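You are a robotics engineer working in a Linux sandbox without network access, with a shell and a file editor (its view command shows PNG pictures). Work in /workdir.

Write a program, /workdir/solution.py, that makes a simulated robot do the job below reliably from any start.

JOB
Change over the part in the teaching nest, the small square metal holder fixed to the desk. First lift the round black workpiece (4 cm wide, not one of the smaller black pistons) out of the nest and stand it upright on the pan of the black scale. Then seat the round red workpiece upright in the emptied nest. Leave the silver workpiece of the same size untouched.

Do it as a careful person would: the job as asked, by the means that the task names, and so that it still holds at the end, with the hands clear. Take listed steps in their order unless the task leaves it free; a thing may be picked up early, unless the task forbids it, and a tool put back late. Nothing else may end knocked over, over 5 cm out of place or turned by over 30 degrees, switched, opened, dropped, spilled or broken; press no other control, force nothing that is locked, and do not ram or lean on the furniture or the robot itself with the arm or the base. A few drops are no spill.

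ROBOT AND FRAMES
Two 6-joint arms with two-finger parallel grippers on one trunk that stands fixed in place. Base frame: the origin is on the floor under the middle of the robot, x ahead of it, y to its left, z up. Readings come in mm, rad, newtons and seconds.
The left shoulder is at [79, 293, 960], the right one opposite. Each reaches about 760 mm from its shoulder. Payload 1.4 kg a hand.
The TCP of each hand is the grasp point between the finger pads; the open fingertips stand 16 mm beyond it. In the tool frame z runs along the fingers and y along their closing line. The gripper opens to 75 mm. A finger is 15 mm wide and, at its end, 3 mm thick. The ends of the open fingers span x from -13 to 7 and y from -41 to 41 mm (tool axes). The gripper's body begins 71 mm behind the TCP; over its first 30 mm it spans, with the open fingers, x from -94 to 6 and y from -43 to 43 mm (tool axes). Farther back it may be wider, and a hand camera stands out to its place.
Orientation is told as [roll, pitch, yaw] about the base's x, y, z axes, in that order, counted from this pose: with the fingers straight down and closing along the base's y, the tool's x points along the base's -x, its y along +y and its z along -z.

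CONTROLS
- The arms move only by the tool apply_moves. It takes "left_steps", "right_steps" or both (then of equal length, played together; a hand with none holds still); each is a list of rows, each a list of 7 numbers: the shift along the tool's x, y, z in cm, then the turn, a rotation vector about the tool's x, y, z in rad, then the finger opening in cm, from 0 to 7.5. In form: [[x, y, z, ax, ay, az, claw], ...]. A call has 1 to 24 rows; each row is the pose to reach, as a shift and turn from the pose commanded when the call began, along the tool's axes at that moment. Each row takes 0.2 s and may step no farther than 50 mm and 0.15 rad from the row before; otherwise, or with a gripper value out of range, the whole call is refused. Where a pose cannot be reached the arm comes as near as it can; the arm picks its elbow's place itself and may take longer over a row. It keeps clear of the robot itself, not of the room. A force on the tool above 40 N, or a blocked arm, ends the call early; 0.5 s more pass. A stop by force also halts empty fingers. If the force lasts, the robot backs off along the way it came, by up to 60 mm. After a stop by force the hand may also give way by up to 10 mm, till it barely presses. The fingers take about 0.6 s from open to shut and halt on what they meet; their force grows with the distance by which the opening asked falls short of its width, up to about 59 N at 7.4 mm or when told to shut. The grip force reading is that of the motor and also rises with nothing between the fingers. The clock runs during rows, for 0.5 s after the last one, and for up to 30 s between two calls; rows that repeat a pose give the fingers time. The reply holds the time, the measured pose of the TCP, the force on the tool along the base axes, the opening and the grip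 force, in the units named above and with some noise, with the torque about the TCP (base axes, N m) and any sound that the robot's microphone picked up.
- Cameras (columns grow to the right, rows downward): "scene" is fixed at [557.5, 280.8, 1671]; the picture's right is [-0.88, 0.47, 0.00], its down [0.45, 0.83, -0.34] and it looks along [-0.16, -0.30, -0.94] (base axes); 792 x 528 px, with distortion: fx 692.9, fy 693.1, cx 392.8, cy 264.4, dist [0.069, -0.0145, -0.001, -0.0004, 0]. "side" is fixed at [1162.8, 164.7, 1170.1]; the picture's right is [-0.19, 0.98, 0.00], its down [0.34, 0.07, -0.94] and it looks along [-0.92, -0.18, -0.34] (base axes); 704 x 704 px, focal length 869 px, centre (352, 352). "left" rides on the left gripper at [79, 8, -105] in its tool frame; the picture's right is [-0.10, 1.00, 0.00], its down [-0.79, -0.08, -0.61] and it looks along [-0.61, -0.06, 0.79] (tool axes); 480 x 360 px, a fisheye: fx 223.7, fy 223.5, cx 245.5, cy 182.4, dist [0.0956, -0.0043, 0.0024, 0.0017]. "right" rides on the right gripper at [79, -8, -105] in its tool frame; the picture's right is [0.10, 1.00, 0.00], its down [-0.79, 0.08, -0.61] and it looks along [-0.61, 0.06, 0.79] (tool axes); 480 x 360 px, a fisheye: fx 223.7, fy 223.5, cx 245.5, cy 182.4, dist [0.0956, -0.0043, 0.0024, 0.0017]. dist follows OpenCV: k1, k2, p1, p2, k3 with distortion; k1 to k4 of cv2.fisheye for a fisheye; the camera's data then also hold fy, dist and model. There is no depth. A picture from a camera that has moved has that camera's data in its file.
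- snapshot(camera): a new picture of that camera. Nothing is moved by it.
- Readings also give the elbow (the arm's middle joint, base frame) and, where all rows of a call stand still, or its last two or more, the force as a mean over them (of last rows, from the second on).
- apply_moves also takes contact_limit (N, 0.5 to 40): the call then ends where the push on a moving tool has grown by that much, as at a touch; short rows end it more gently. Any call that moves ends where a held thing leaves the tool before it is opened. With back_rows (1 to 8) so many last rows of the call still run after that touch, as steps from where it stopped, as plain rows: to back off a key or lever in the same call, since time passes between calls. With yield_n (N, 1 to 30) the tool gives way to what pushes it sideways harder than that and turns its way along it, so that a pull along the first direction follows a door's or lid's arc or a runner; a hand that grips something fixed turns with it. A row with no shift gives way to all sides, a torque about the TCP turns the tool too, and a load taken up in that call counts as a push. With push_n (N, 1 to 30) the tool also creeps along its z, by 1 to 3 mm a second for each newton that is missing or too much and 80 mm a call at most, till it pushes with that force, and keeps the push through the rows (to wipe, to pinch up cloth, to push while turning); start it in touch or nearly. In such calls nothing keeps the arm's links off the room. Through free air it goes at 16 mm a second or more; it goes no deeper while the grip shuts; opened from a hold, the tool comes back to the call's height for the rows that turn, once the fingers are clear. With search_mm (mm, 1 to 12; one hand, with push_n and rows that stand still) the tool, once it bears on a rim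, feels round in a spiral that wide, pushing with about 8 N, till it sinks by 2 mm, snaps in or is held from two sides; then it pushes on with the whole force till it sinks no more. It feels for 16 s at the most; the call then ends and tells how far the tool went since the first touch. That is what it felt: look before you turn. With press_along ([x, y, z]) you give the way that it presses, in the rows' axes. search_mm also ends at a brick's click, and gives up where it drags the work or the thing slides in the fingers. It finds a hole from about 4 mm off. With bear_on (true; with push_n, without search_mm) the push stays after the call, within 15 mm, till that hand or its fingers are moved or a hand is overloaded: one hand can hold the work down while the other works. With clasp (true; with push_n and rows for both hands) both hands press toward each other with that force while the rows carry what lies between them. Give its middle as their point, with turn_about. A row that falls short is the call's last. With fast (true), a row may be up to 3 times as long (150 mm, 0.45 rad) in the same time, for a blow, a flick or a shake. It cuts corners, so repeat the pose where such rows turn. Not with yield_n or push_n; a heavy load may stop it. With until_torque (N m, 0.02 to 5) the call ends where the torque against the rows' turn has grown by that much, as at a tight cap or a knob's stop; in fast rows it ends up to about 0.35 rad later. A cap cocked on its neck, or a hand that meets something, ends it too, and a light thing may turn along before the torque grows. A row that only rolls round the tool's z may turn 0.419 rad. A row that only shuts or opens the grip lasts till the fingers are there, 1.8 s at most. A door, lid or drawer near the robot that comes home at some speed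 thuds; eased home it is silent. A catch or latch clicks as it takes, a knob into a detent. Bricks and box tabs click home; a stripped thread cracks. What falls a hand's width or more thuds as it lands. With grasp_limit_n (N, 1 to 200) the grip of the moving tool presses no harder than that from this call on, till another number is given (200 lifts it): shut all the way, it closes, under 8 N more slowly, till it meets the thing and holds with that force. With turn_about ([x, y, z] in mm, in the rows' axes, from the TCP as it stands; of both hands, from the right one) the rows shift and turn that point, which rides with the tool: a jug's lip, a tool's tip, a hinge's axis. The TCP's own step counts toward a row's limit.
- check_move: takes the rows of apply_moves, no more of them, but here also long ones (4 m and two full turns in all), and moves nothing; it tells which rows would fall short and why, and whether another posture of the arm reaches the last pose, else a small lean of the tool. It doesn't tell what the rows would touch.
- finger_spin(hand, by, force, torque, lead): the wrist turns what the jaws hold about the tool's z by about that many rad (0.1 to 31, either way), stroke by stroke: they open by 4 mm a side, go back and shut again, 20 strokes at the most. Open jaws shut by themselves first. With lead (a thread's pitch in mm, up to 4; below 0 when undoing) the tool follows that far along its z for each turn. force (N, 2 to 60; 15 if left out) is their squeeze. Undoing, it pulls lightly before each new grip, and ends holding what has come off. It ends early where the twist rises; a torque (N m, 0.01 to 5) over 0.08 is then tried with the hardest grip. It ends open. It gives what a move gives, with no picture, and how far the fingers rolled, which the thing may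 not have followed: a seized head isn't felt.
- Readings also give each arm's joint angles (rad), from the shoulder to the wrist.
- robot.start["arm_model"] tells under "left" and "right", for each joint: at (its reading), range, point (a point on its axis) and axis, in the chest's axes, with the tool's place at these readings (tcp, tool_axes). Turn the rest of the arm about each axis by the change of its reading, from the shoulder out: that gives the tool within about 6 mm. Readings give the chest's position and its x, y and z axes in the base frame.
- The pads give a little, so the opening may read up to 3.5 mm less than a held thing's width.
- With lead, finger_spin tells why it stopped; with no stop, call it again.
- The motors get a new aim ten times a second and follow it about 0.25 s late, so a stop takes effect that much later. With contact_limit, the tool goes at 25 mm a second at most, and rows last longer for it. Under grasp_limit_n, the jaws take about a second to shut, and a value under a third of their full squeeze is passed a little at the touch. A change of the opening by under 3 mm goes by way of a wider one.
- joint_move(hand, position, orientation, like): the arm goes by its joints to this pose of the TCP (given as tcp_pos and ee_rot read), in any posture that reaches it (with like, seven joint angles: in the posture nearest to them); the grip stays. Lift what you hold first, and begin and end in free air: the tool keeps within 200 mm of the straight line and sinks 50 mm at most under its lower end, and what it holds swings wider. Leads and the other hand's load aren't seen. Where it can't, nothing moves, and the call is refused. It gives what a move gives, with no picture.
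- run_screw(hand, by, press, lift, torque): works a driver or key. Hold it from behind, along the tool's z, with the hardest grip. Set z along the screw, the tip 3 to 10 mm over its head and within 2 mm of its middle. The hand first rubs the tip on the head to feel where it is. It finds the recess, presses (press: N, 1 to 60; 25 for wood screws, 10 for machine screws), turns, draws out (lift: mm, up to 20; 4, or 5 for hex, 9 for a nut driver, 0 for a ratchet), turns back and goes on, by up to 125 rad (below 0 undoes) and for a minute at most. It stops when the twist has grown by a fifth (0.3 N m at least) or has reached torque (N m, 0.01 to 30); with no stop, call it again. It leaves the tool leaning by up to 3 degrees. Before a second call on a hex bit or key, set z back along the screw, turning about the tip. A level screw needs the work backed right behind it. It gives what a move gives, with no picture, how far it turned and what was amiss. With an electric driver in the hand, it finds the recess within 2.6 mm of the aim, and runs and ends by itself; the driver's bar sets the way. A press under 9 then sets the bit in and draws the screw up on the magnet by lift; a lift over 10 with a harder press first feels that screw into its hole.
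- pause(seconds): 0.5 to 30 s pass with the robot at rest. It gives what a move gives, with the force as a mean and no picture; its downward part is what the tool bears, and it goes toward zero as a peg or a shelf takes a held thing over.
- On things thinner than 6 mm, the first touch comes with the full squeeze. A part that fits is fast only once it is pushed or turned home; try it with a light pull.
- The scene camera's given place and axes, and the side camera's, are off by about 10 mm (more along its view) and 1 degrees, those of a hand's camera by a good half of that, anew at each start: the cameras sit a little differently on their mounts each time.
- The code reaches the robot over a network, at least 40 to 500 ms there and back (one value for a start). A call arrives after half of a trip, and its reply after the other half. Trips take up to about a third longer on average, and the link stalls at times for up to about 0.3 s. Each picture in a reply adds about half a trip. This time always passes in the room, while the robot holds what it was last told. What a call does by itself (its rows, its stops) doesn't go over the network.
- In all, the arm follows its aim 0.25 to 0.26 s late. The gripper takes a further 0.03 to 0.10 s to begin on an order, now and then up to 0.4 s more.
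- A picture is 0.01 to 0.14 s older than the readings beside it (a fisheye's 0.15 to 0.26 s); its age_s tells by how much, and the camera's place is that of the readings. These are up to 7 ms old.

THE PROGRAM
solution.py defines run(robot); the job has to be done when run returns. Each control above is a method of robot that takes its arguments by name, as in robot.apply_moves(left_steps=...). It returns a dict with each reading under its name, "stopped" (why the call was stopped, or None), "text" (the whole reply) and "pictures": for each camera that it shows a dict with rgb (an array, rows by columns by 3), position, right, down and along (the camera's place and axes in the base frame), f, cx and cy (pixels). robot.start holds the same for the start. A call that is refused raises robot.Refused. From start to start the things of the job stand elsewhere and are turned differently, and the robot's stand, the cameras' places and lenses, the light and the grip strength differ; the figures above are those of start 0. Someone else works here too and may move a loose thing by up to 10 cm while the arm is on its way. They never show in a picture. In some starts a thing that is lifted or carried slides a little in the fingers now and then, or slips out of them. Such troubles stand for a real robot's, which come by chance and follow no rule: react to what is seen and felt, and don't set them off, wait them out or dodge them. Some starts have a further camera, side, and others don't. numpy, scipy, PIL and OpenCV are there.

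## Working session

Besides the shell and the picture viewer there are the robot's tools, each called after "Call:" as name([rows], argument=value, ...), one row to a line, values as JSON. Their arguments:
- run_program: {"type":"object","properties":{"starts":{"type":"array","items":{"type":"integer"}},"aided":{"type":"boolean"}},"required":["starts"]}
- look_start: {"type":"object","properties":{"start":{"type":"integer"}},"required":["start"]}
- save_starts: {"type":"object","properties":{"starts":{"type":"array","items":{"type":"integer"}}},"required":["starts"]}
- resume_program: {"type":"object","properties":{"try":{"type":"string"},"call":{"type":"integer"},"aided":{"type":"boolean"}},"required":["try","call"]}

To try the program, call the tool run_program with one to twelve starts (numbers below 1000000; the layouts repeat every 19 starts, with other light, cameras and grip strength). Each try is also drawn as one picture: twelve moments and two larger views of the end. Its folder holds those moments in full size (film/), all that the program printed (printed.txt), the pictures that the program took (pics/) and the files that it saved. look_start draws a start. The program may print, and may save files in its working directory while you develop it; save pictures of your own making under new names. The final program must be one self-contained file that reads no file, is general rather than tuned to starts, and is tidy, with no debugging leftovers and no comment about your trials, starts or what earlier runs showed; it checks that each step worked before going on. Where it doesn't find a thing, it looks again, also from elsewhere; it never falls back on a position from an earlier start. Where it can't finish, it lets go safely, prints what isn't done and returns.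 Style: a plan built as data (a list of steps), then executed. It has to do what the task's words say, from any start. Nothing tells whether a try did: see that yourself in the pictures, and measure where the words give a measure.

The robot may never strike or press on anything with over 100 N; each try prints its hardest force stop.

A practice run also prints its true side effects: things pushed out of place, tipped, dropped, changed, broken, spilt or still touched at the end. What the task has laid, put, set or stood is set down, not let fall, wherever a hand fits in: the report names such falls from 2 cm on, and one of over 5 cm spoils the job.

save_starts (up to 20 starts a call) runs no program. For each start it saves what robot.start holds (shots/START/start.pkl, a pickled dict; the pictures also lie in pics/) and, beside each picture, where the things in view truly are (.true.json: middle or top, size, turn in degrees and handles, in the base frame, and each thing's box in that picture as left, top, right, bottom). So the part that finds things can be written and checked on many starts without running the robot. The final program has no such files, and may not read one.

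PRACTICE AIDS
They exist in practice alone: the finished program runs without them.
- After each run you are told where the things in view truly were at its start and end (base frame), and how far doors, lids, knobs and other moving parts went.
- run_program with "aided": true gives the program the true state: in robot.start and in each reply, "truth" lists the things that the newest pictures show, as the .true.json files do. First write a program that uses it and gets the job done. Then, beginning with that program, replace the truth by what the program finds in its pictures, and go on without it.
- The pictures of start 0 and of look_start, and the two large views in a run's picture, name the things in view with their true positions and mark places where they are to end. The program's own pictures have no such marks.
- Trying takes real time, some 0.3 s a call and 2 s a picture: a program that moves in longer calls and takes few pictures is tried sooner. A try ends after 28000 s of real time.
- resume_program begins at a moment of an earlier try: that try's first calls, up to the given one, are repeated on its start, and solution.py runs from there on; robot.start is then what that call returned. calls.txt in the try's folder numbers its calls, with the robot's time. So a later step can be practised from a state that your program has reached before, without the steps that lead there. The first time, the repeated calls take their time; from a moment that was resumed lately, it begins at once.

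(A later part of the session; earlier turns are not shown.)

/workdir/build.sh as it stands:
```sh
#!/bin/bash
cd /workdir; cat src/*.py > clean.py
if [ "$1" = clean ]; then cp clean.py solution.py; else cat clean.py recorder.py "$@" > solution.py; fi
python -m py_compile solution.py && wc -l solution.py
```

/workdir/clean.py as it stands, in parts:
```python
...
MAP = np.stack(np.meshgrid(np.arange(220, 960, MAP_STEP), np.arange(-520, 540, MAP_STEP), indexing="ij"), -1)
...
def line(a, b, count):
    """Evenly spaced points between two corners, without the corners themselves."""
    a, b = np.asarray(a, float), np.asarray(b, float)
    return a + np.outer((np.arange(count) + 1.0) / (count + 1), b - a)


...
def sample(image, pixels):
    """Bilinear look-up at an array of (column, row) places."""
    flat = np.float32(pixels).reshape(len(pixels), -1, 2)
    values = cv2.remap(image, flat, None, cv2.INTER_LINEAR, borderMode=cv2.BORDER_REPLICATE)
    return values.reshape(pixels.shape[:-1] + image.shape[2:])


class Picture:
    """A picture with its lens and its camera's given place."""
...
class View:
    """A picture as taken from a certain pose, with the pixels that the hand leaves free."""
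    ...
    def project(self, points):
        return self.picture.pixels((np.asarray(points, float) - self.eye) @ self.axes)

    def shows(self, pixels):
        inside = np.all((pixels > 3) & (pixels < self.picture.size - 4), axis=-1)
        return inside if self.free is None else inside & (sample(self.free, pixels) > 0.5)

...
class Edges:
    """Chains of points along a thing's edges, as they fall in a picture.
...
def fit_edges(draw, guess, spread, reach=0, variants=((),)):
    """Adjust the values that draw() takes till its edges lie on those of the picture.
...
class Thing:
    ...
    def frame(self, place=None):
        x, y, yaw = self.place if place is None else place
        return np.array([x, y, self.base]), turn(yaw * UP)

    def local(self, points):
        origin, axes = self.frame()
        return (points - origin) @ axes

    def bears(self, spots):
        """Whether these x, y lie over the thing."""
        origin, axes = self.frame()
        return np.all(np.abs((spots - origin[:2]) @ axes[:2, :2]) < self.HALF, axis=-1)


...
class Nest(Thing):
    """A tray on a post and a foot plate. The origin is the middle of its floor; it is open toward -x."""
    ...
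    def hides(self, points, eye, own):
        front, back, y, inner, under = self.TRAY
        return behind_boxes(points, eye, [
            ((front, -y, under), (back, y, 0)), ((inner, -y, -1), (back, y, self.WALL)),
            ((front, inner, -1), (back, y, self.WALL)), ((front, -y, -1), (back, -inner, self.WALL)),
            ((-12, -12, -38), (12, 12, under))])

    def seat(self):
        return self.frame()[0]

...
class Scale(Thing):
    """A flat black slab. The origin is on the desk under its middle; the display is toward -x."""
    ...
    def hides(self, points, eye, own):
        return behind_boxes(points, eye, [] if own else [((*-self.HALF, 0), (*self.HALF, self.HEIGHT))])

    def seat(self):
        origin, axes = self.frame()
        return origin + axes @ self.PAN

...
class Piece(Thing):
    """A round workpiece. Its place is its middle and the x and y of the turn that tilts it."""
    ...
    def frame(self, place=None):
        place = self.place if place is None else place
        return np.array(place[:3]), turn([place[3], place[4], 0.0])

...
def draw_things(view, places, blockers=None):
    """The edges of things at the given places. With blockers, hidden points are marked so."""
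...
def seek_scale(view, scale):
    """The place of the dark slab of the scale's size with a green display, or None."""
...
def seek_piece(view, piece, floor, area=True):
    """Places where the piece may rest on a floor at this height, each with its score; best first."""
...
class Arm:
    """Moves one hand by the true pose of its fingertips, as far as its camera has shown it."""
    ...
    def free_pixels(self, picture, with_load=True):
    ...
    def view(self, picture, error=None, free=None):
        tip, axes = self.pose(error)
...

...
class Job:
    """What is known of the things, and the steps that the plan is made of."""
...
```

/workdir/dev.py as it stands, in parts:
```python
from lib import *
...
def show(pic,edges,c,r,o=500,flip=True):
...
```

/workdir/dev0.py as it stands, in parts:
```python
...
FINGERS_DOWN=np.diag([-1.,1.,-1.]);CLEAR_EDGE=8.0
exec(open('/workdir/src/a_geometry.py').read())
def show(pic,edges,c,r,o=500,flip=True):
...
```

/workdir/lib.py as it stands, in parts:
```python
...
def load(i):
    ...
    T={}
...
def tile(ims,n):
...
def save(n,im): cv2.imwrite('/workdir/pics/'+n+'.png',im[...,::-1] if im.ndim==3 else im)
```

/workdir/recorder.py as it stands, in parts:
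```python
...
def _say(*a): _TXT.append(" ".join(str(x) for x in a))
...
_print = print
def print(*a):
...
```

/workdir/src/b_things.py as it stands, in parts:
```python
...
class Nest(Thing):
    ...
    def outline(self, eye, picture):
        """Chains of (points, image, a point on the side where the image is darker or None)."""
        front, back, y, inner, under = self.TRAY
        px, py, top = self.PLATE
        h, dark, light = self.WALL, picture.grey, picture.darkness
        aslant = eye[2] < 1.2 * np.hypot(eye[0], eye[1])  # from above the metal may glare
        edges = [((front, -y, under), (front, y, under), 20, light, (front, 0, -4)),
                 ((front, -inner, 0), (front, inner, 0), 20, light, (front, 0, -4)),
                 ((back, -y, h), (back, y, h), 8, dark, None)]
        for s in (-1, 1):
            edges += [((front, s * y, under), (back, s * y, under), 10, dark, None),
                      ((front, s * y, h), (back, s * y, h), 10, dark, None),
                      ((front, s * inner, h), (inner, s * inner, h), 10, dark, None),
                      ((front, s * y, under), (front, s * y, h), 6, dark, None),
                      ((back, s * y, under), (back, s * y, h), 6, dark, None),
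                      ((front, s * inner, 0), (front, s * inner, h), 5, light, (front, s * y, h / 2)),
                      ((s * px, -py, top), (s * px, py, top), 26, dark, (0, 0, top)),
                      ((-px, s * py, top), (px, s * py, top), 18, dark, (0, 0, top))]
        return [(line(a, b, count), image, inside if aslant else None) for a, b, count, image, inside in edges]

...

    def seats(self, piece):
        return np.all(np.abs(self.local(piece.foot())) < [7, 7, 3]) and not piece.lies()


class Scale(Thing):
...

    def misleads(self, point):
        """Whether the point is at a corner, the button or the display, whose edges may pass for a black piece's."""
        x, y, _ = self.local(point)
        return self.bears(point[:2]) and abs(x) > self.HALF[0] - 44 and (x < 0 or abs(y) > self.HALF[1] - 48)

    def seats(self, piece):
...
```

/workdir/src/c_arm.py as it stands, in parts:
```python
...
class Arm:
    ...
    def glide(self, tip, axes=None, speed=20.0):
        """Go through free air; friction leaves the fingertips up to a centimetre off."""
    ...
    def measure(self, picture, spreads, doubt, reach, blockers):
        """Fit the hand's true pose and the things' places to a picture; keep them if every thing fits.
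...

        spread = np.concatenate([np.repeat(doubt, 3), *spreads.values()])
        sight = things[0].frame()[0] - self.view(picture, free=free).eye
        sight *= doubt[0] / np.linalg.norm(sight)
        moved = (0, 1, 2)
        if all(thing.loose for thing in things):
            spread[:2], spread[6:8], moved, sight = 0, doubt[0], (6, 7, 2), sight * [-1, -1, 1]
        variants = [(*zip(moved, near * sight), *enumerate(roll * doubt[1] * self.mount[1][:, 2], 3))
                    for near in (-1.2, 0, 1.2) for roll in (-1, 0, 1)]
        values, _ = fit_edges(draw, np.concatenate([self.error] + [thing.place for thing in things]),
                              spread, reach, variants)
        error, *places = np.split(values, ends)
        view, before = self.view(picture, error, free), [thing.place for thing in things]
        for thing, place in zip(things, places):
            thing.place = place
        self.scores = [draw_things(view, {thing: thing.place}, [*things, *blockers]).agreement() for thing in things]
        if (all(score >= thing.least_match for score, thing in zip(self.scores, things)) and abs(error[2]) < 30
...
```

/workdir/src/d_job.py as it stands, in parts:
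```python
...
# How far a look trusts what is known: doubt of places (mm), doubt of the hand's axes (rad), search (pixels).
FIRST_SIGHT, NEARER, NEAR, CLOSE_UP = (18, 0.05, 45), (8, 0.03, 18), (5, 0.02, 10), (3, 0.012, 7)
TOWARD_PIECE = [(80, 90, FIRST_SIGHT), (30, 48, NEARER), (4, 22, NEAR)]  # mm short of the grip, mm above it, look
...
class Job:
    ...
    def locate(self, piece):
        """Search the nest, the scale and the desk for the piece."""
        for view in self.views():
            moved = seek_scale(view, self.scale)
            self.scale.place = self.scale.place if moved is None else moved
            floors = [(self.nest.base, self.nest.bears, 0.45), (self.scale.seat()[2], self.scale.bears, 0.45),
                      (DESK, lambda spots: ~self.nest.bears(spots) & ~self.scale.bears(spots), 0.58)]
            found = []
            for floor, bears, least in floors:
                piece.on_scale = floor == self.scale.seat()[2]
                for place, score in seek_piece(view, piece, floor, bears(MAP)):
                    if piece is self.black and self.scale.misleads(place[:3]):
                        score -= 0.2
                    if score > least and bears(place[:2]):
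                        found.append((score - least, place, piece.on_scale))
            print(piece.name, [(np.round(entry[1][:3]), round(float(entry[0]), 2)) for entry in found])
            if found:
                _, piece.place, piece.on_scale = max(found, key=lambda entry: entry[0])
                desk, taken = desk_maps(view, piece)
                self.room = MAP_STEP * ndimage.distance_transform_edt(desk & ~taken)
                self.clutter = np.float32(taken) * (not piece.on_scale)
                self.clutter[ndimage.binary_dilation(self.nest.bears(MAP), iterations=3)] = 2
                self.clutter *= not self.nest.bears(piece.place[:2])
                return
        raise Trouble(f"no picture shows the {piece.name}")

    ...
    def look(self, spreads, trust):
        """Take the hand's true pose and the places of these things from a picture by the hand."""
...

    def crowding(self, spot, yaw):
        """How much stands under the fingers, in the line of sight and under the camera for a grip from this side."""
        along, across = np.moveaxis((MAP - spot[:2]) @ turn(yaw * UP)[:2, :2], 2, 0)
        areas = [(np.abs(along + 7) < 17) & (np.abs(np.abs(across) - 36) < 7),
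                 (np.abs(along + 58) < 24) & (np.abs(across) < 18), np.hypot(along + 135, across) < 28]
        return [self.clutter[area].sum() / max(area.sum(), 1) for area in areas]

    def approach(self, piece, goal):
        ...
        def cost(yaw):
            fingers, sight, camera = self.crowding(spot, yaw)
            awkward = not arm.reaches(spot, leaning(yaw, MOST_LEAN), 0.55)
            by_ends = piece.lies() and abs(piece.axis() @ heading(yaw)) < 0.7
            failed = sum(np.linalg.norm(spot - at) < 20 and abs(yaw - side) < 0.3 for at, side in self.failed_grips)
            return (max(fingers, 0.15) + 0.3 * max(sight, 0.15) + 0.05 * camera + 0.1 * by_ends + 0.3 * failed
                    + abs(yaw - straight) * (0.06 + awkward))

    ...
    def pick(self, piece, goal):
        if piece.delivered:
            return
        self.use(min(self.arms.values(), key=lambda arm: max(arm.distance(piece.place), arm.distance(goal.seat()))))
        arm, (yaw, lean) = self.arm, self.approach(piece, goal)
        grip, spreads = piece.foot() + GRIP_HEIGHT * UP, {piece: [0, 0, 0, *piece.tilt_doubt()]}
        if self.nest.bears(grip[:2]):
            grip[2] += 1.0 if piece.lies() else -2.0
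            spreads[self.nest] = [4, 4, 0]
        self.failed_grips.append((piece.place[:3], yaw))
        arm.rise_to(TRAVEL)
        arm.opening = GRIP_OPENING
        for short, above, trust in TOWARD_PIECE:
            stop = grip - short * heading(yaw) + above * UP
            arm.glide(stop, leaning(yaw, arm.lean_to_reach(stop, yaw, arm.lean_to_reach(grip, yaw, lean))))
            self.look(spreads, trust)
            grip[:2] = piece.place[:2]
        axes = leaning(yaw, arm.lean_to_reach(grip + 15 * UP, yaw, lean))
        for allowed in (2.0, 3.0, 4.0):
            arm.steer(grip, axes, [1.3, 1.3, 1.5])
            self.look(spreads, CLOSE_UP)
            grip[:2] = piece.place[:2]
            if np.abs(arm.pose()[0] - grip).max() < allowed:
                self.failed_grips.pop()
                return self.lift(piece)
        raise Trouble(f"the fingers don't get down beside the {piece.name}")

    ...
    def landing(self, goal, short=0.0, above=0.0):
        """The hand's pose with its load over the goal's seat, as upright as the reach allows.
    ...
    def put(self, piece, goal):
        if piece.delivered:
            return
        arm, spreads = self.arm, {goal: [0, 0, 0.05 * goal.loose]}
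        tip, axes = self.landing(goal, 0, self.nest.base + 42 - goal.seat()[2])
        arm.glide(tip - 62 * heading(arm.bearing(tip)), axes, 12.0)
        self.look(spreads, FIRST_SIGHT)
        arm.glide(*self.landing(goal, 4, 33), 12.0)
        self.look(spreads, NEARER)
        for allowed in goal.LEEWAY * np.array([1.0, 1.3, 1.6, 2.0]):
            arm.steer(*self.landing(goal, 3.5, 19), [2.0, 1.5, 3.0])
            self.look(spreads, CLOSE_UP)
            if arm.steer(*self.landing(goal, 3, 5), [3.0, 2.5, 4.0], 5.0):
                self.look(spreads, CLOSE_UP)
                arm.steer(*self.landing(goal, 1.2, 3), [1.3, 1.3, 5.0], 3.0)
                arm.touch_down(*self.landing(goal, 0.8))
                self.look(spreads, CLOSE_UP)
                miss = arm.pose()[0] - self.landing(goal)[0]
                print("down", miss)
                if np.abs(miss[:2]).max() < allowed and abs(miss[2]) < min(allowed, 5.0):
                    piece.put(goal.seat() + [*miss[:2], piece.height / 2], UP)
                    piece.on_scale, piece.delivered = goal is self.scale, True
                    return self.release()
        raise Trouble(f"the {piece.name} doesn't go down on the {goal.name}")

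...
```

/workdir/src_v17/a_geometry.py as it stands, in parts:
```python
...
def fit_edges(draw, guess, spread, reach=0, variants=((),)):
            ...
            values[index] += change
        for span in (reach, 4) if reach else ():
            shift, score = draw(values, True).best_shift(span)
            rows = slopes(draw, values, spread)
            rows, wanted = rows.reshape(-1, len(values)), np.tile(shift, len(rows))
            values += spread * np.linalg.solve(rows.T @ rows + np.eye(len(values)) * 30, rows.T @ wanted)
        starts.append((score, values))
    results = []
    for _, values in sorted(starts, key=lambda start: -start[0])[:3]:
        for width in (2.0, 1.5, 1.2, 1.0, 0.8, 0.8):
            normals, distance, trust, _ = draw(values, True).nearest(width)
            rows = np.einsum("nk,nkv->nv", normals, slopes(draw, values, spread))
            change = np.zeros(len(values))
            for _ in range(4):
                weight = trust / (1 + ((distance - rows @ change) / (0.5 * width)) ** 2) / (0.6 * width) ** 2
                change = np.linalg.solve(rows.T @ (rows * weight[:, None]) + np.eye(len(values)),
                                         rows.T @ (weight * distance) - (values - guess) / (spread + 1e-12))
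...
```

```bash
cd /workdir && cat > nb.py <<'E'
from dev import *
D=pickle.load(open('nestlooks.pkl','rb'))
def setup(d,k):
    class R: start=d['start']
    i,rd,f,p=d['looks'][k];pic=Picture(p)
    a=Arm(R,f['side']);a.reading=rd;a.error=f['error'].copy();a.mount=f['mount'];n=Nest();n.place=f['places']['nest'].copy()
    a.load=Piece('red',25.);a.hold=f['hold']
    return a,pic,n
E
cat > t_chain.py <<'E'
from nb import *
front, back, y, inner, under = Nest.TRAY; px,py,top=Nest.PLATE;h=Nest.WALL
C={'front under':((front,-y,under),(front,y,under)),'front floor':((front,-inner,0),(front,inner,0)),'back top':((back,-y,h),(back,y,h)),
'back inner top':((inner,-inner,h),(inner,inner,h)),'back floor':((inner,-inner,0),(inner,inner,0)),
'plate front top':((-px,-py,top),(-px,py,top)),'plate front bot':((-px,-py,-38),(-px,py,-38)),'plate back':((px,-py,top),(px,py,top))}
S=lambda s:{'side under':((front,s*y,under),(back,s*y,under)),'side top':((front,s*y,h),(back,s*y,h)),'side inner top':((front,s*inner,h),(inner,s*inner,h)),'side floor':((front,s*inner,0),(inner,s*inner,0)),'side seam':((front,s*y,0),(back,s*y,0)),
'v front':((front,s*y,under),(front,s*y,h)),'v back':((back,s*y,under),(back,s*y,h)),'v inner':((front,s*inner,0),(front,s*inner,h)),'plate side':((-px,s*py,top),(px,s*py,top)),'plate side bot':((-px,s*py,-38),(px,s*py,-38))}
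from collections import defaultdict
P=defaultdict(list)
span=np.arange(-4,4.1,1)
for d in D:
  for k in (1,2):
    if len(d['looks'])<=k: continue
    a,pic,n=setup(d,k);v=a.view(pic);o,ax=n.frame();eye=(v.eye-o)@ax
    ch=dict(C)
    for s in(-1,1):
        tag='near' if s*eye[1]>y else 'far' if s*eye[1]<-y else 'mid'
        ch.update({f'{q} {tag}':e for q,e in S(s).items()})
    for q,(A,B) in ch.items():
        pts=line(A,B,16);pxl=v.project(o+pts@ax.T);vis=v.shows(pxl)&~n.hides(pts,eye,True)
        if vis.sum()<5: continue
        nr=np.gradient(pxl,axis=0)[:,::-1]*[1,-1];nr/=np.linalg.norm(nr,axis=1,keepdims=True)
        c=v.project(o+ax@np.array([0,0,top if 'plate' in q else 0]))
        nr*=np.sign(np.sum(nr*(pxl-c),1,keepdims=True))
        at=pxl[:,None]+span[None,:,None]*nr[:,None]
        st=sample(pic.grey,at+.7*nr[:,None])-sample(pic.grey,at-.7*nr[:,None])
        P[q].append(np.median(st[vis],0))
np.set_printoptions(precision=0)
for q in sorted(P):
    p=np.array(P[q]);print(f'{q:22s}',len(p),np.median(p,0),np.percentile(p[:,4],[5,25,75,95]))
E
python t_chain.py
```

```text
back floor             49 [-5. -6. -9. -2.  5.  5.  3.  2.  1.] [-8.  2.  7.  9.]
back inner top         37 [  1.   1.   1.   1.   9.  29.  32.  -2. -11.] [ 0.  2. 13. 21.]
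back top               50 [ 1.  1. 12. 30. 29.  3. -8.  3.  1.] [-10.   8.  46.  65.]
front floor            76 [ -0.  -1.   1.  25.  51.  16. -21. -15.  -2.] [27. 42. 59. 80.]
front under            76 [  1.   1.  -4. -23. -37. -16.  -0.   1.  -0.] [-52. -43. -32. -25.]
plate back             2 [ 3.  3.  5. 21. 35. 21.  4.  0.  1.] [34. 35. 36. 36.]
plate front bot        76 [ 13.  38.   3. -41. -25.   7.  17.   9.   8.] [-40. -30.  -9.  -4.]
plate front top        76 [  1.   1.   0.  15.  45.   7. -41. -27.   7.] [ 8. 26. 51. 76.]
plate side bot far     76 [-0.  0. -0. -1. -0.  1.  3. -2. -1.] [-2. -1.  1.  2.]
plate side bot near    76 [ 1.  1.  6. 10.  5.  5. 12.  8.  5.] [-15.  -9.   7.  16.]
plate side far         76 [-0. -0.  1.  2.  0. -1. -1. -1. -1.] [-12.  -9.  21.  30.]
plate side near        76 [ 1.  1.  1.  7. 11.  4.  6. 11.  7.] [-13.   3.  14.  18.]
side floor far         76 [-8. -7. -5. -2. -0.  2.  4.  4.  2.] [-9. -4.  1.  4.]
side inner top far     75 [  0.   1.   8.  21.  21.  10.   1.  -4. -15.] [ 6. 13. 29. 44.]
side inner top near    76 [-2. -1.  0. 12. 26. 14.  1. -0.  5.] [16. 21. 31. 54.]
side seam near         76 [ 12.   3.   0.  -7. -11.   5.  13.   5.   2.] [-23. -15.  -9.  -1.]
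side top far           76 [ 18.   9.  -0. -10. -23. -10.   1.   1.   1.] [-51. -38.  38.  51.]
side top near          76 [-0.  1. 12. 19. 18. 19. 10.  1. -1.] [ 1. 10. 22. 27.]
side under near        76 [7. 5. 1. 3. 4. 1. 0. 0. 0.] [-30. -11.  13.  23.]
v back near            76 [8. 6. 7. 6. 6. 2. 0. 1. 1.] [-7. -2. 14. 20.]
v front far            76 [ 14.  -5.  -7.  -3. -14. -27. -17.  -2.   0.] [-24. -17.  -4.   9.]
v front near           76 [ 0.  1.  3.  2. -5. -5. -1. -1. -1.] [-24. -11.  -2.   6.]
v inner far            76 [  2.   2.   4.  17.  29.  14. -14. -11.  -3.] [17. 23. 38. 53.]
v inner near           76 [-2. -2.  4. 26. 40. 25.  4. -0. -0.] [25. 35. 48. 60.]
```

```bash
cd /workdir && cat > t_margin.py <<'E'
from nb import *
import sys
from multiprocessing import Pool
cv2.setNumThreads(1)
def outline_v(ver):
    def outline(self, eye, picture):
        front, back, y, inner, under = self.TRAY
        px, py, top = self.PLATE
        h, dark, light = self.WALL, picture.grey, picture.darkness
        edges = [((front, -y, under), (front, y, under), 20, light, (front, 0, -4)),
                 ((front, -inner, 0), (front, inner, 0), 20, light, (front, 0, -4))]
        if 'b' in ver: edges+=[((back, -inner, h), (back, inner, h), 14, dark, (0,0,0))]
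        else: edges+=[((back, -y, h), (back, y, h), 8, dark, None)]
        if 'p' in ver: edges+=[((-px,-py,-37.2),(-px,py,-37.2),14,light,(0,0,top))]
        for s in (-1, 1):
            edges += [((front, s * y, h), (back, s * y, h), 10, dark, None),
                      ((front, s * inner, h), (inner, s * inner, h), 18 if 'w' in ver else 10, dark, (0,0,h) if 'i' in ver else None),
                      ((front, s * inner, 0), (front, s * inner, h), 10 if 'w' in ver else 5, light, (front, s * y, h / 2)),
                      ((s * px, -py, top), (s * px, py, top), 26, dark, (0, 0, top)),
                      ((-px, s * py, top), (px, s * py, top), 18, dark, (0, 0, top))]
            if 'x' not in ver: edges+=[((front, s * y, under), (back, s * y, under), 10, dark, None),((front, s * y, under), (front, s * y, h), 6, dark, None),((back, s * y, under), (back, s * y, h), 6, dark, None)]
        return [(line(a, b, count), image, inside) for a, b, count, image, inside in edges]
    return outline
def one(arg):
    j,k,ver=arg;d=D[j]
    if ver!='src': Nest.outline=outline_v(ver)
    a,pic,n=setup(d,k);e0=a.error.copy();free=a.free_pixels(pic)
    s=n.seat()-a.view(pic,free=free).eye;s/=np.linalg.norm(s)
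    draw=lambda v,full: draw_things(a.view(pic,v,free),{n:n.place},[n] if full else None)
    res=[]
    for off in (0,-8,8,-16,16,-24,24):
        v,sc=fit_edges(draw,e0+np.r_[off*s,0,0,0],[10]*3+[.04]*3,8)
        res.append((np.linalg.norm((v-e0)[:3]),sc,v-e0))
    g=[r for r in res if r[0]<5];b=[r[1] for r in res if r[0]>8]
    if not g: return k,0,max(b,default=0),np.zeros(6)
    g=max(g,key=lambda r:r[1])
    return k,g[1],max(b,default=0),g[2]
if __name__=='__main__':
  for ver in sys.argv[1:]:
    with Pool(2) as p: R=p.map(one,[(j,k,ver) for j in range(len(D)) for k in (0,1,3) if len(D[j]['looks'])>3])
    for k in (0,1,3):
        r=np.array([x[1:3] for x in R if x[0]==k]);m=r[:,0]-r[:,1];dv=np.array([x[3][:3] for x in R if x[0]==k])
        print(ver,k,'true',np.percentile(r[:,0],[0,10,50]),'false',np.percentile(r[:,1],[50,90,100]),'margin',np.sort(m)[:4],np.median(m).round(2),'d',dv.mean(0),dv.std(0))
E
time python t_margin.py - i ib ibp ibw ibwx ibwp
```

```text
- 0 true [0.53 0.57 0.73] false [0.56 0.67 0.69] margin [-0.    0.    0.    0.01] 0.12 d [-0.03 -0.02  0.02] [0.24 0.08 0.12]
- 1 true [0.56 0.61 0.71] false [0.55 0.62 0.68] margin [0.04 0.05 0.07 0.07] 0.13 d [-0.03  0.02  0.02] [0.13 0.07 0.09]
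- 3 true [0.55 0.59 0.69] false [0.49 0.54 0.61] margin [0.06 0.08 0.08 0.11] 0.2 d [-0.01  0.01  0.  ] [0.04 0.03 0.03]
i 0 true [0.53 0.57 0.73] false [0.56 0.67 0.69] margin [-0.01  0.    0.01  0.01] 0.13 d [-0.01 -0.02  0.02] [0.24 0.07 0.12]
i 1 true [0.56 0.61 0.71] false [0.54 0.6  0.68] margin [0.05 0.06 0.07 0.09] 0.14 d [-0.07  0.03  0.05] [0.23 0.11 0.17]
i 3 true [0.55 0.59 0.69] false [0.5  0.54 0.56] margin [0.06 0.08 0.1  0.1 ] 0.2 d [-0.01  0.01  0.01] [0.03 0.03 0.02]
ib 0 true [0.54 0.57 0.73] false [0.56 0.67 0.69] margin [-0.01  0.    0.02  0.02] 0.12 d [-0.03 -0.    0.02] [0.36 0.09 0.12]
ib 1 true [0.56 0.61 0.7 ] false [0.54 0.6  0.67] margin [0.05 0.05 0.09 0.09] 0.16 d [-0.28  0.09  0.2 ] [0.45 0.19 0.32]
ib 3 true [0.55 0.59 0.68] false [0.49 0.53 0.56] margin [0.06 0.08 0.11 0.11] 0.2 d [ 0.03  0.   -0.02] [0.04 0.02 0.03]
ibp 0 true [0.53 0.58 0.75] false [0.53 0.69 0.74] margin [-0.01  0.    0.04  0.05] 0.13 d [-0.21 -0.09  0.21] [0.47 0.36 0.47]
ibp 1 true [0.57 0.61 0.72] false [0.55 0.64 0.69] margin [0.06 0.07 0.09 0.09] 0.15 d [-0.31  0.09  0.21] [0.45 0.18 0.29]
ibp 3 true [0.55 0.59 0.7 ] false [0.48 0.58 0.6 ] margin [0.04 0.07 0.08 0.09] 0.19 d [-0.13  0.03  0.08] [0.17 0.1  0.11]
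ibw 0 true [0.53 0.57 0.72] false [0.57 0.66 0.75] margin [-0.01  0.01  0.01  0.01] 0.13 d [-0.2   0.07  0.16] [0.55 0.5  0.39]
ibw 1 true [0.57 0.62 0.71] false [0.52 0.59 0.64] margin [0.08 0.08 0.12 0.12] 0.18 d [-0.33  0.16  0.26] [0.43 0.21 0.32]
ibw 3 true [0.55 0.6  0.7 ] false [0.49 0.54 0.58] margin [0.03 0.05 0.05 0.06] 0.23 d [-0.    0.03  0.01] [0.18 0.09 0.12]
ibwx 0 true [0.   0.58 0.76] false [0.62 0.75 0.81] margin [-0.62 -0.05 -0.04 -0.03] 0.08 d [ 0.27  0.24 -0.12] [0.86 0.62 0.52]
ibwx 1 true [0.58 0.64 0.76] false [0.56 0.62 0.71] margin [0.07 0.08 0.09 0.1 ] 0.19 d [-0.32  0.24  0.22] [0.6  0.27 0.45]
ibwx 3 true [0.54 0.62 0.75] false [0.55 0.59 0.62] margin [-0.05 -0.    0.02  0.03] 0.22 d [-0.    0.14  0.01] [0.21 0.21 0.15]
ibwp 0 true [0.53 0.58 0.74] false [0.51 0.67 0.76] margin [-0.02  0.01  0.05  0.05] 0.16 d [-0.34 -0.07  0.3 ] [0.57 0.33 0.54]
ibwp 1 true [0.57 0.62 0.73] false [0.52 0.6  0.66] margin [0.09 0.09 0.12 0.12] 0.17 d [-0.35  0.17  0.28] [0.43 0.21 0.3 ]
ibwp 3 true [0.55 0.6  0.71] false [0.49 0.54 0.6 ] margin [0.07 0.07 0.08 0.1 ] 0.23 d [-0.19  0.04  0.13] [0.24 0.1  0.15]
real	1m40.155s
user	3m8.269s
sys	0m1.633s
```

```bash
cd /workdir && cp -r src src_v19 && cat > t_seq.py <<'E'
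from nb import *
import sys,time
from multiprocessing import Pool
cv2.setNumThreads(1)
def one(arg):
    j,seed=arg;d=D[j];rng=np.random.default_rng(seed*100+j)
    e=d['looks'][0][2]['error']+np.r_[rng.normal(0,12,2),rng.normal(0,4),rng.normal(0,.02,3)]
    out=[];t=time.process_time()
    for k,(doubt,td,reach) in enumerate([FIRST_SIGHT,globals().get('FULL_SIGHT',NEARER),CLOSE_UP]):
        a,pic,n=setup(d,k);e0=a.error.copy();a.error=e
        for w in(1,2):
            ok=a.measure(pic,{n:[0,0,0]},(w*doubt,td),min(w*reach,60),[n])
            if ok: break
        e=a.error;out.append(np.linalg.norm((e-e0)[:3]) if ok else 99)
    return out+[time.process_time()-t,j]
if __name__=='__main__':
    with Pool(2) as p: R=np.array(p.map(one,[(j,s) for j in range(len(D)) for s in range(3) if len(D[j]['looks'])>3]))
    print(len(R),'off>6:',(R[:,:3]>6).sum(0),'off>2.5',(R[:,:3]>2.5).sum(0),'fail',(R[:,:3]>98).sum(0),'time',R[:,3].mean())
    print([(D[int(r[4])]['run'],r[:3].round()) for r in R if r[2]>2.5])
E
time python t_seq.py
python - <<'E'
import re
p='/workdir/src/b_things.py';s=open(p).read()
s=s.replace("""                 ((back, -y, h), (back, y, h), 8, dark, None)]""","""                 ((back, -inner, h), (back, inner, h), 14, dark, (0, 0, 0)),
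                 ((-px, -py, top - 2.6), (-px, py, top - 2.6), 14, light, (0, 0, top))]""")
s=s.replace("((front, s * inner, h), (inner, s * inner, h), 10, dark, None)","((front, s * inner, h), (inner, s * inner, h), 18, dark, (0, 0, h))")
s=s.replace("(front, s * inner, h), 5, light","(front, s * inner, h), 10, light")
open(p,'w').write(s)
p='/workdir/src/a_geometry.py';s=open(p).read()
s=s.replace("key=lambda start: -start[0])[:3]:","key=lambda start: -start[0])[:max(3, len(starts) // 2)]:")
open(p,'w').write(s)
p='/workdir/src/c_arm.py';s=open(p).read()
s=s.replace("for near in (-1.2, 0, 1.2) for roll in (-1, 0, 1)]","for near in np.linspace(-1.2, 1.2, 7 if doubt[0] > 10 else 3) for roll in (-1, 0, 1)]")
open(p,'w').write(s)
p='/workdir/src/d_job.py';s=open(p).read()
s=s.replace("FIRST_SIGHT, NEARER, NEAR, CLOSE_UP = (18, 0.05, 45), (8, 0.03, 18), (5, 0.02, 10), (3, 0.012, 7)","FIRST_SIGHT, FULL_SIGHT = (18, 0.05, 45), (18, 0.03, 18)\nNEARER, NEAR, CLOSE_UP = (8, 0.03, 18), (5, 0.02, 10), (3, 0.012, 7)")
s=s.replace("""        arm.glide(*self.landing(goal, 4, 33), 12.0)
        self.look(spreads, NEARER)""","""        arm.glide(*self.landing(goal, 4, 33), 12.0)
        self.look(spreads, FULL_SIGHT)""")
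open(p,'w').write(s)
E
time python t_seq.py
```

```text
114 off>6: [10  1  1] off>2.5 [13  3  2] fail [0 0 0] time 1.0747168386666668
[('016_start111', array([15., 10.,  9.])), ('018_start8', array([18.,  4.,  3.]))]
114 off>6: [2 0 0] off>2.5 [9 0 0] fail [0 0 0] time 2.9037244741140356
[]
real	1m4.914s
user	1m57.988s
sys	0m5.181s

real	2m54.904s
user	5m17.198s
sys	0m14.491s
```

```bash
cd /workdir && python - <<'E'
p='/workdir/src/d_job.py';s=open(p).read()
s=s.replace("""            spreads[self.nest] = [4, 4, 0]
""","""            spreads[self.nest] = [0, 0, 0]
            spreads[piece if piece.fell else self.nest][:3] = 4, 4, 3 * piece.fell
""")
open(p,'w').write(s)
E
grep PRINT runs/019_start4/log.txt | cut -c1-150 | head -5; python - <<'E'
import sys;sys.path.insert(0,'/workdir')
from dev import *
L=pickle.load(open('/workdir/runs/019_start4/log.pkl','rb'))
i=[i for i,e in enumerate(L) if i>41 and 'scene' in e.get('pictures',{})][0]
pic=Picture(L[i]['pictures']['scene']);v=View(pic);b=Piece('black',22.5);b.on_scale=True;b.fell=True
sc=Scale();sc.place=seek_scale(v,sc)
f=seek_piece(v,b,768,sc.bears(MAP));print([(p,round(s,2),sc.local(p[:3])) for p,s in f[:4]])
c=v.project([630,-70,770])
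ims=[show(pic,draw_things(v,{b:f[0][0]},()),c,110,600,False),show(pic,Edges([(np.zeros((1,2)),0,0,False)]),c,110,600,False)]
save('a',tile(ims,2))
E
```

```text
PRINT 12 yaw off -2.0 40.0
PRINT 41 Trouble in 'stand the black workpiece on the scale': test drop
PRINT 46 black workpiece [(array([ 658., -118.,  788.]), 0.27)]
PRINT 47 yaw off -17.0 46.0
PRINT 51 Trouble in 'lift the black workpiece out of the nest': the black workpiece isn't where it was
[(array([ 657.89, -117.5 ,  788.  ,    0.01,    1.38]), np.float64(0.72), array([94.02,  7.25, 38.  ])), (array([ 468.14, -167.01,  788.  ,   -0.09,    1.54]), np.float64(0.55), array([-95.34, -43.72,  38.  ])), (array([ 468.97, -167.84,  788.  ,   -0.37,    1.48]), np.float64(0.49), array([-94.51, -44.55,  38.  ])), (array([650.73, -58.36, 779.25,   0.21,  -0.16]), np.float64(0.46), array([86.4 , 66.34, 29.25]))]
```

View /workdir/pics/a.png

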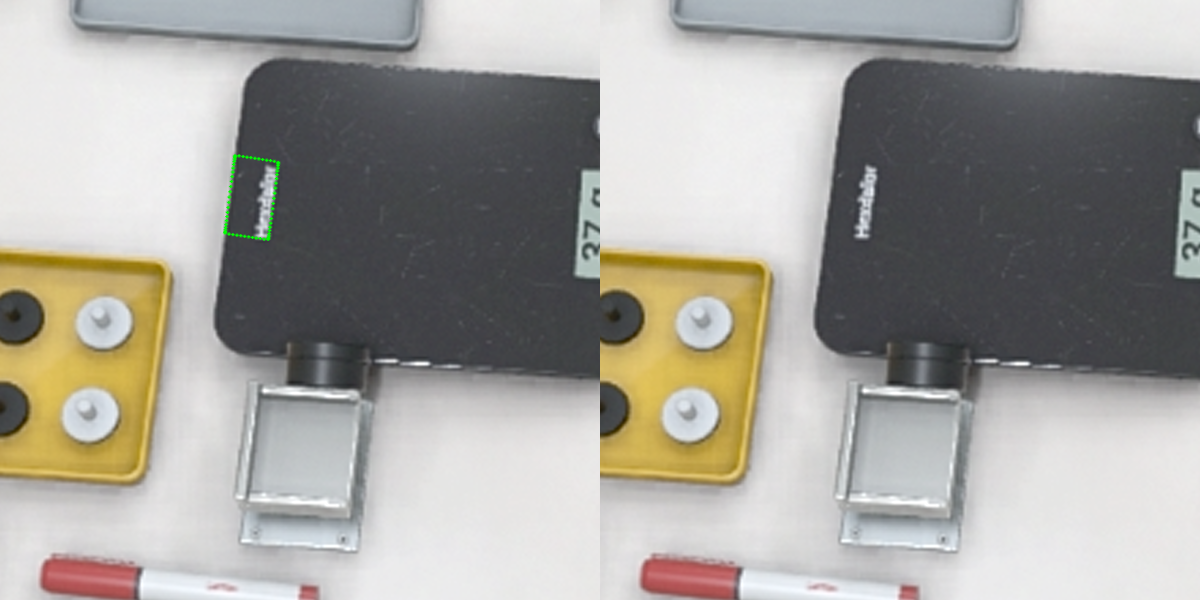

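```bash
cd /workdir && python - <<'E'
p='/workdir/src/b_things.py';s=open(p).read()
a=s.index('    def misleads');b=s.index('    def seats',a)
s=s[:a]+'''    def misleads(self, point):
        """Whether the point is at either end, where corners, display and lettering may pass for a black piece."""
        return self.bears(point[:2]) and abs(self.local(point)[0]) > self.HALF[0] - 44

'''+s[b:]
open(p,'w').write(s)
p='/workdir/src/d_job.py';s=open(p).read()
s=s.replace("""                    if piece is self.black and self.scale.misleads(place[:3]):
                        score -= 0.2
""","""                    score -= 0.2 * (piece is self.black and self.scale.misleads(place[:3]))
                    score -= 0.04 * len(self.failed_yaws(place[:3]))
""")
s=s.replace("""            failed = sum(np.linalg.norm(spot - at) < 20 and abs(yaw - side) < 0.3 for at, side in self.failed_grips)
""","""            failed = sum(abs(yaw - side) < 0.3 for side in self.failed_yaws(spot))
""")
s=s.replace('''    def crowding(self''','''    def failed_yaws(self, spot):
        return [yaw for at, yaw in self.failed_grips if np.linalg.norm(spot - at) < 20]

    def crowding(self''')
open(p,'w').write(s)
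E
cat t_scene.py; python t_scene.py $(ls shots | sort -n | tr '\n' ' ') 2>&1 | tail -42 | cut -c1-160
cat > t_scale.py <<'E'
from t_depth import *
import glob
out=[]
for d in sorted(glob.glob('runs/01[3-6]_*')):
    L=pickle.load(open(d+'/log.pkl','rb'))
    idx=[i for i,e in enumerate(L) if 'fit' in e and list(e['fit']['places'])==['scale']]
    if len(idx)<3 or idx[1]-idx[0]>4: continue
    a,pic,th=setup(L,idx[1]);s=th['scale'];e0=a.error.copy();p0=s.place.copy()
    a.error=L[idx[0]]['fit']['error'].copy();s.place=L[idx[0]]['fit']['places']['scale'].copy()
    ok=a.measure(pic,{s:[0,0,.05]},FULL_SIGHT[:2],FULL_SIGHT[2],[])
    out.append([ok,*(s.place-p0)[:2],(a.error-e0)[2],a.scores[0]])
out=np.array(out);print(len(out),out.min(0),out.max(0))
E
python t_scale.py
```

```text
from dev import *
import sys,time
for i in (map(int,sys.argv[1:]) if sys.argv[1:] else range(20)):
    s,T=load(i);t=time.time();v=View(Picture(s['pictures']['scene']))
    sc=Scale();n=Nest();b=Piece('black',22.5);r=Piece('red',25.)
    a=seek_scale(v,sc);bs=seek_piece(v,b,n.base);c=seek_nest(v,n,b);d=seek_piece(v,r,DESK)
    tn=T['teaching nest on the desk']['top']
    if c: b.place=c[1];ns=draw_things(v,{n:c[0]},[b]).agreement()
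    print(i,'scale',None if a is None else np.round(a-[*T['parts scale']['centre'][:2],0],2),'nest',c and (np.round(c[0]-[*tn[:2],0],2),np.round(c[1][:2]-T['black workpiece']['centre'][:2],1),round(float(ns),2)),np.array([x[1] for x in bs[:2]]),'red',d and np.round(d[0][0][:2]-T['red workpiece']['centre'][:2]),np.array([x[1] for x in d[:2]]),round(time.time()-t,1))
0 scale [ 4.63 -1.21 -0.  ] nest (array([ 2.48,  4.51, -0.  ]), array([3.9, 4.3]), 0.82) [0.68 0.45] red [2. 8.] [0.82 0.26] 1.8
1 scale [-6.73  7.52  0.01] nest (array([-7.3 ,  5.62, -0.  ]), array([-6.5,  4.9]), 0.77) [0.83 0.49] red [-6.  4.] [0.92] 1.6
2 scale [-21.93  -0.48  -0.01] nest (array([-19.69,  -1.12,  -0.01]), array([-19.3,  -0.1]), 0.71) [0.82 0.43] red [-22.   2.] [0.97] 1.7
3 scale [ 0.01 -3.13  0.05] nest (array([-1.85, -3.98,  0.01]), array([-3.8, -3.9]), 0.69) [0.89 0.4 ] red [-5. -8.] [0.8  0.18] 1.7
4 scale [-16.19 -18.96  -0.01] nest (array([-16.58, -18.9 ,  -0.01]), array([-15.4, -19.2]), 0.74) [0.85 0.43] red [-15. -18.] [0.94 0.26] 1.7
5 scale [-4.02 23.99 -0.  ] nest (array([-4.  , 19.29, -0.01]), array([-2.7, 19. ]), 0.69) [0.79 0.55] red [-2. 19.] [0.95] 1.7
6 scale [-10.23 -15.09  -0.  ] nest (array([ -9.67, -17.43,   0.04]), array([ -9.4, -17.6]), 0.67) [0.89 0.34] red [ -8. -20.] [0.95 0.29] 1.8
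7 scale [  7.98 -14.62  -0.01] nest (array([  6.86, -13.97,  -0.01]), array([  8.2, -14.2]), 0.7) [0.83 0.38] red [  7. -13.] [0.9  0.31] 1.7
8 scale [-13.74   7.48   0.  ] nest (array([-15.44,   6.09,   0.01]), array([-14.4,   5.8]), 0.75) [0.81 0.51] red [-14.   5.] [0.88 0.27] 1.7
9 scale [ 8.62  9.94 -0.  ] nest (array([ 9.08,  8.13, -0.01]), array([8.9, 8.2]), 0.77) [0.98 0.47] red [ 9. 10.] [0.97 0.35] 1.7
10 scale [ 7.72 14.79 -0.01] nest (array([ 7.56, 15.74,  0.01]), array([ 8.2, 14.8]), 0.79) [0.95 0.47] red [ 8. 16.] [0.95 0.35] 1.8
11 scale [11.15  6.86 -0.  ] nest (array([8.36, 7.28, 0.01]), array([9. , 7.4]), 0.69) [0.74 0.38] red [13.  5.] [0.84 0.26] 1.8
12 scale [-9.68 -0.32  0.02] nest (array([-10.56,  -3.81,   0.01]), array([-10.7,  -3.8]), 0.69) [0.84 0.48] red [-9. -9.] [0.81] 1.8
13 scale [-13.8    9.47  -0.  ] nest (array([-14.29,   6.48,  -0.02]), array([-11.9,   5.8]), 0.68) [0.9  0.45] red [-11.   6.] [0.86 0.21] 1.8
14 scale [-4.12  2.22  0.01] nest (array([-5.6 ,  1.88,  0.01]), array([-5. ,  1.1]), 0.74) [0.99 0.44] red [-4. -0.] [0.93] 1.8
15 scale [-26.46   6.43  -0.  ] nest (array([-24.12,   5.14,  -0.02]), array([-24.2,   4.8]), 0.67) [0.77 0.4 ] red [-16.   5.] [0.93] 1.8
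16 scale [-1.95 -1.66 -0.03] nest (array([ 1.47, -6.62, -0.03]), array([ 2.1, -6.5]), 0.73) [0.94 0.41] red [ 5. -6.] [0.96 0.31] 1.7
17 scale [  7.02 -16.95  -0.01] nest (array([  5.85, -15.54,  -0.  ]), array([  5.8, -14.5]), 0.79) [0.87 0.36] red [  5. -13.] [0.91 0.33] 1.7
18 scale [ 9.93 13.87 -0.01] nest (array([ 9.72, 12.56, -0.01]), array([ 9.9, 11.6]), 0.79) [0.98 0.36] red [11. 12.] [0.95 0.28] 1.7
19 scale [-10.69   6.51   0.  ] nest (array([-11.87,   5.52,  -0.03]), array([-11.1,   4.9]), 0.74) [0.99 0.38] red [-12.   5.] [0.95] 1.8
100 scale [-24.09  14.43  -0.  ] nest (array([-23.48,  12.37,  -0.01]), array([-22.2,  10.9]), 0.61) [0.76 0.4 ] red [-21.  10.] [0.9] 1.8
101 scale [5.63 0.08 0.01] nest (array([3.13, 0.25, 0.01]), array([ 4., -0.]), 0.77) [0.81 0.38] red [ 3. -1.] [0.96] 1.8
102 scale [ 6.73 24.46 -0.01] nest (array([ 7.75, 18.57, -0.01]), array([ 8. , 17.4]), 0.65) [0.88 0.43] red [13. 20.] [0.86 0.32] 1.9
103 scale [ 4.18 -3.04  0.02] nest (array([ 1.32, -3.41,  0.02]), array([ 2.1, -4.2]), 0.74) [0.88 0.5 ] red [-0. -8.] [0.97] 1.8
104 scale [10.23 -6.03 -0.01] nest (array([  7.41, -18.67,  -0.05]), array([ 8.5, -3.5]), 0.62) [0.85 0.41] red [ 7. -3.] [0.97 0.26] 1.8
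105 scale [15.63  5.98 -0.  ] nest (array([15.26,  5.96,  0.  ]), array([15.6,  5. ]), 0.76) [0.95 0.4 ] red [16.  5.] [0.91] 1.7
106 scale [13.36 -5.86  0.01] nest (array([11.86, -3.83, -0.  ]), array([12.1, -4.9]), 0.82) [0.92 0.39] red [ 9. -5.] [0.95] 1.7
107 scale [-0.42 -2.53 -0.01] nest (array([ 1.65, -0.63, -0.06]), array([ 2.1, -1. ]), 0.7) [0.97 0.42] red [1. 2.] [0.95] 1.7
108 scale None nest (array([22.34,  0.73, -0.  ]), array([22.8,  0.3]), 0.77) [0.9  0.42] red [22. -1.] [0.96 0.33] 1.7
109 scale [ -2.04 -18.44   0.  ] nest (array([ -2.33, -19.54,   0.01]), array([ -3.1, -18.2]), 0.8) [0.98 0.42] red [ -3. -20.] [0.91] 1.7
110 scale [-10.81  17.43  -0.02] nest (array([-8.66, 15.63, -0.  ]), array([-7.6, 15. ]), 0.75) [0.94 0.39] red [-6. 22.] [0.92] 1.8
111 scale [-0.27 -3.94  0.01] nest (array([-1.48, -6.5 ,  0.02]), array([-0.2, -7.9]), 0.68) [0.87 0.46] red [  0. -11.] [0.91 0.29] 1.8
112 scale [7.29 2.51 0.01] nest (array([1.49, 3.33, 0.  ]), array([2.4, 1.7]), 0.71) [0.85 0.39] red [ 3. -1.] [0.77 0.29] 1.8
113 scale [-10.41  11.83   0.01] nest (array([-14.  ,   3.5 ,   0.01]), array([-14.4,   7.6]), 0.62) [0.78 0.34] red [-15.   5.] [0.94 0.32] 1.8
114 scale [ 4.32 15.72 -0.02] nest (array([ 3.48, 17.69, -0.01]), array([ 5. , 17.5]), 0.74) [0.69 0.3 ] red [ 4. 21.] [0.94 0.22] 1.8
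115 scale [  2.97 -15.86  -0.01] nest (array([  3.58, -13.4 ,  -0.01]), array([  4.3, -13. ]), 0.85) [0.86 0.48] red [  4. -11.] [0.95 0.31] 1.8
116 scale [  8.99 -10.69   0.01] nest (array([  7.22, -10.22,   0.03]), array([ 7.6, -8.8]), 0.7) [0.92 0.36] red [  6. -11.] [0.89] 1.7
117 scale [18.98  2.82 -0.02] nest (array([21.01,  1.67,  0.  ]), array([21.4,  1.4]), 0.75) [0.82 0.66] red [25.  4.] [0.95 0.29] 1.7
118 scale [ 5.48 -8.96  0.01] nest (array([ 6.33, -6.6 ,  0.01]), array([ 6.6, -7.4]), 0.81) [0.88 0.38] red [ 3. -7.] [0.91] 1.7
119 scale [-9.98 -9.15  0.01] nest (array([-11.53,  -9.27,  -0.01]), array([-10.2,  -9.5]), 0.69) [0.72 0.3 ] red [-11. -11.] [0.94 0.17] 1.7
30 [ 1.   -3.56 -0.19 -0.27  0.74] [1.   0.37 0.42 0.1  0.98]
```

```bash
cd /workdir && cat > exp3.py <<'E'

# experiment: the fixed camera shows nothing
_run0 = _run
def _run(robot):
    T = {t["name"]: t for t in robot.start["truth"]}
    key = int(round(T["silver workpiece"]["centre"][0]))
    blind = {516: range(99), 561: range(99), 473: [1], 523: [0], 444: [2, 3], 478: [1]}.get(key, range(99)); _print("case", key, blind)
    v0 = Job.views; n = []
    def views(s):
        k = len(n); n.append(1)
        for i, v in enumerate(v0(s)):
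            if i < 2 and k in blind: continue
            _say("PRINT", len(_LOG) - 1, "view", k, i)
            yield v
    Job.views = views
    _run0(robot)
E
./build.sh exp3.py; python - <<'E'
import sys;sys.path.insert(0,'/workdir')
from lib import *
print({i:load(i)[1]['silver workpiece']['centre'][0] for i in range(19)})
E
```

```text
1253 solution.py
{0: 411.0, 1: 516.0, 2: 428.0, 3: 561.0, 4: 473.0, 5: 548.0, 6: 523.0, 7: 489.0, 8: 375.0, 9: 429.0, 10: 337.0, 11: 444.0, 12: 544.0, 13: 515.0, 14: 478.0, 15: 540.0, 16: 506.0, 17: 342.0, 18: 403.0}
```

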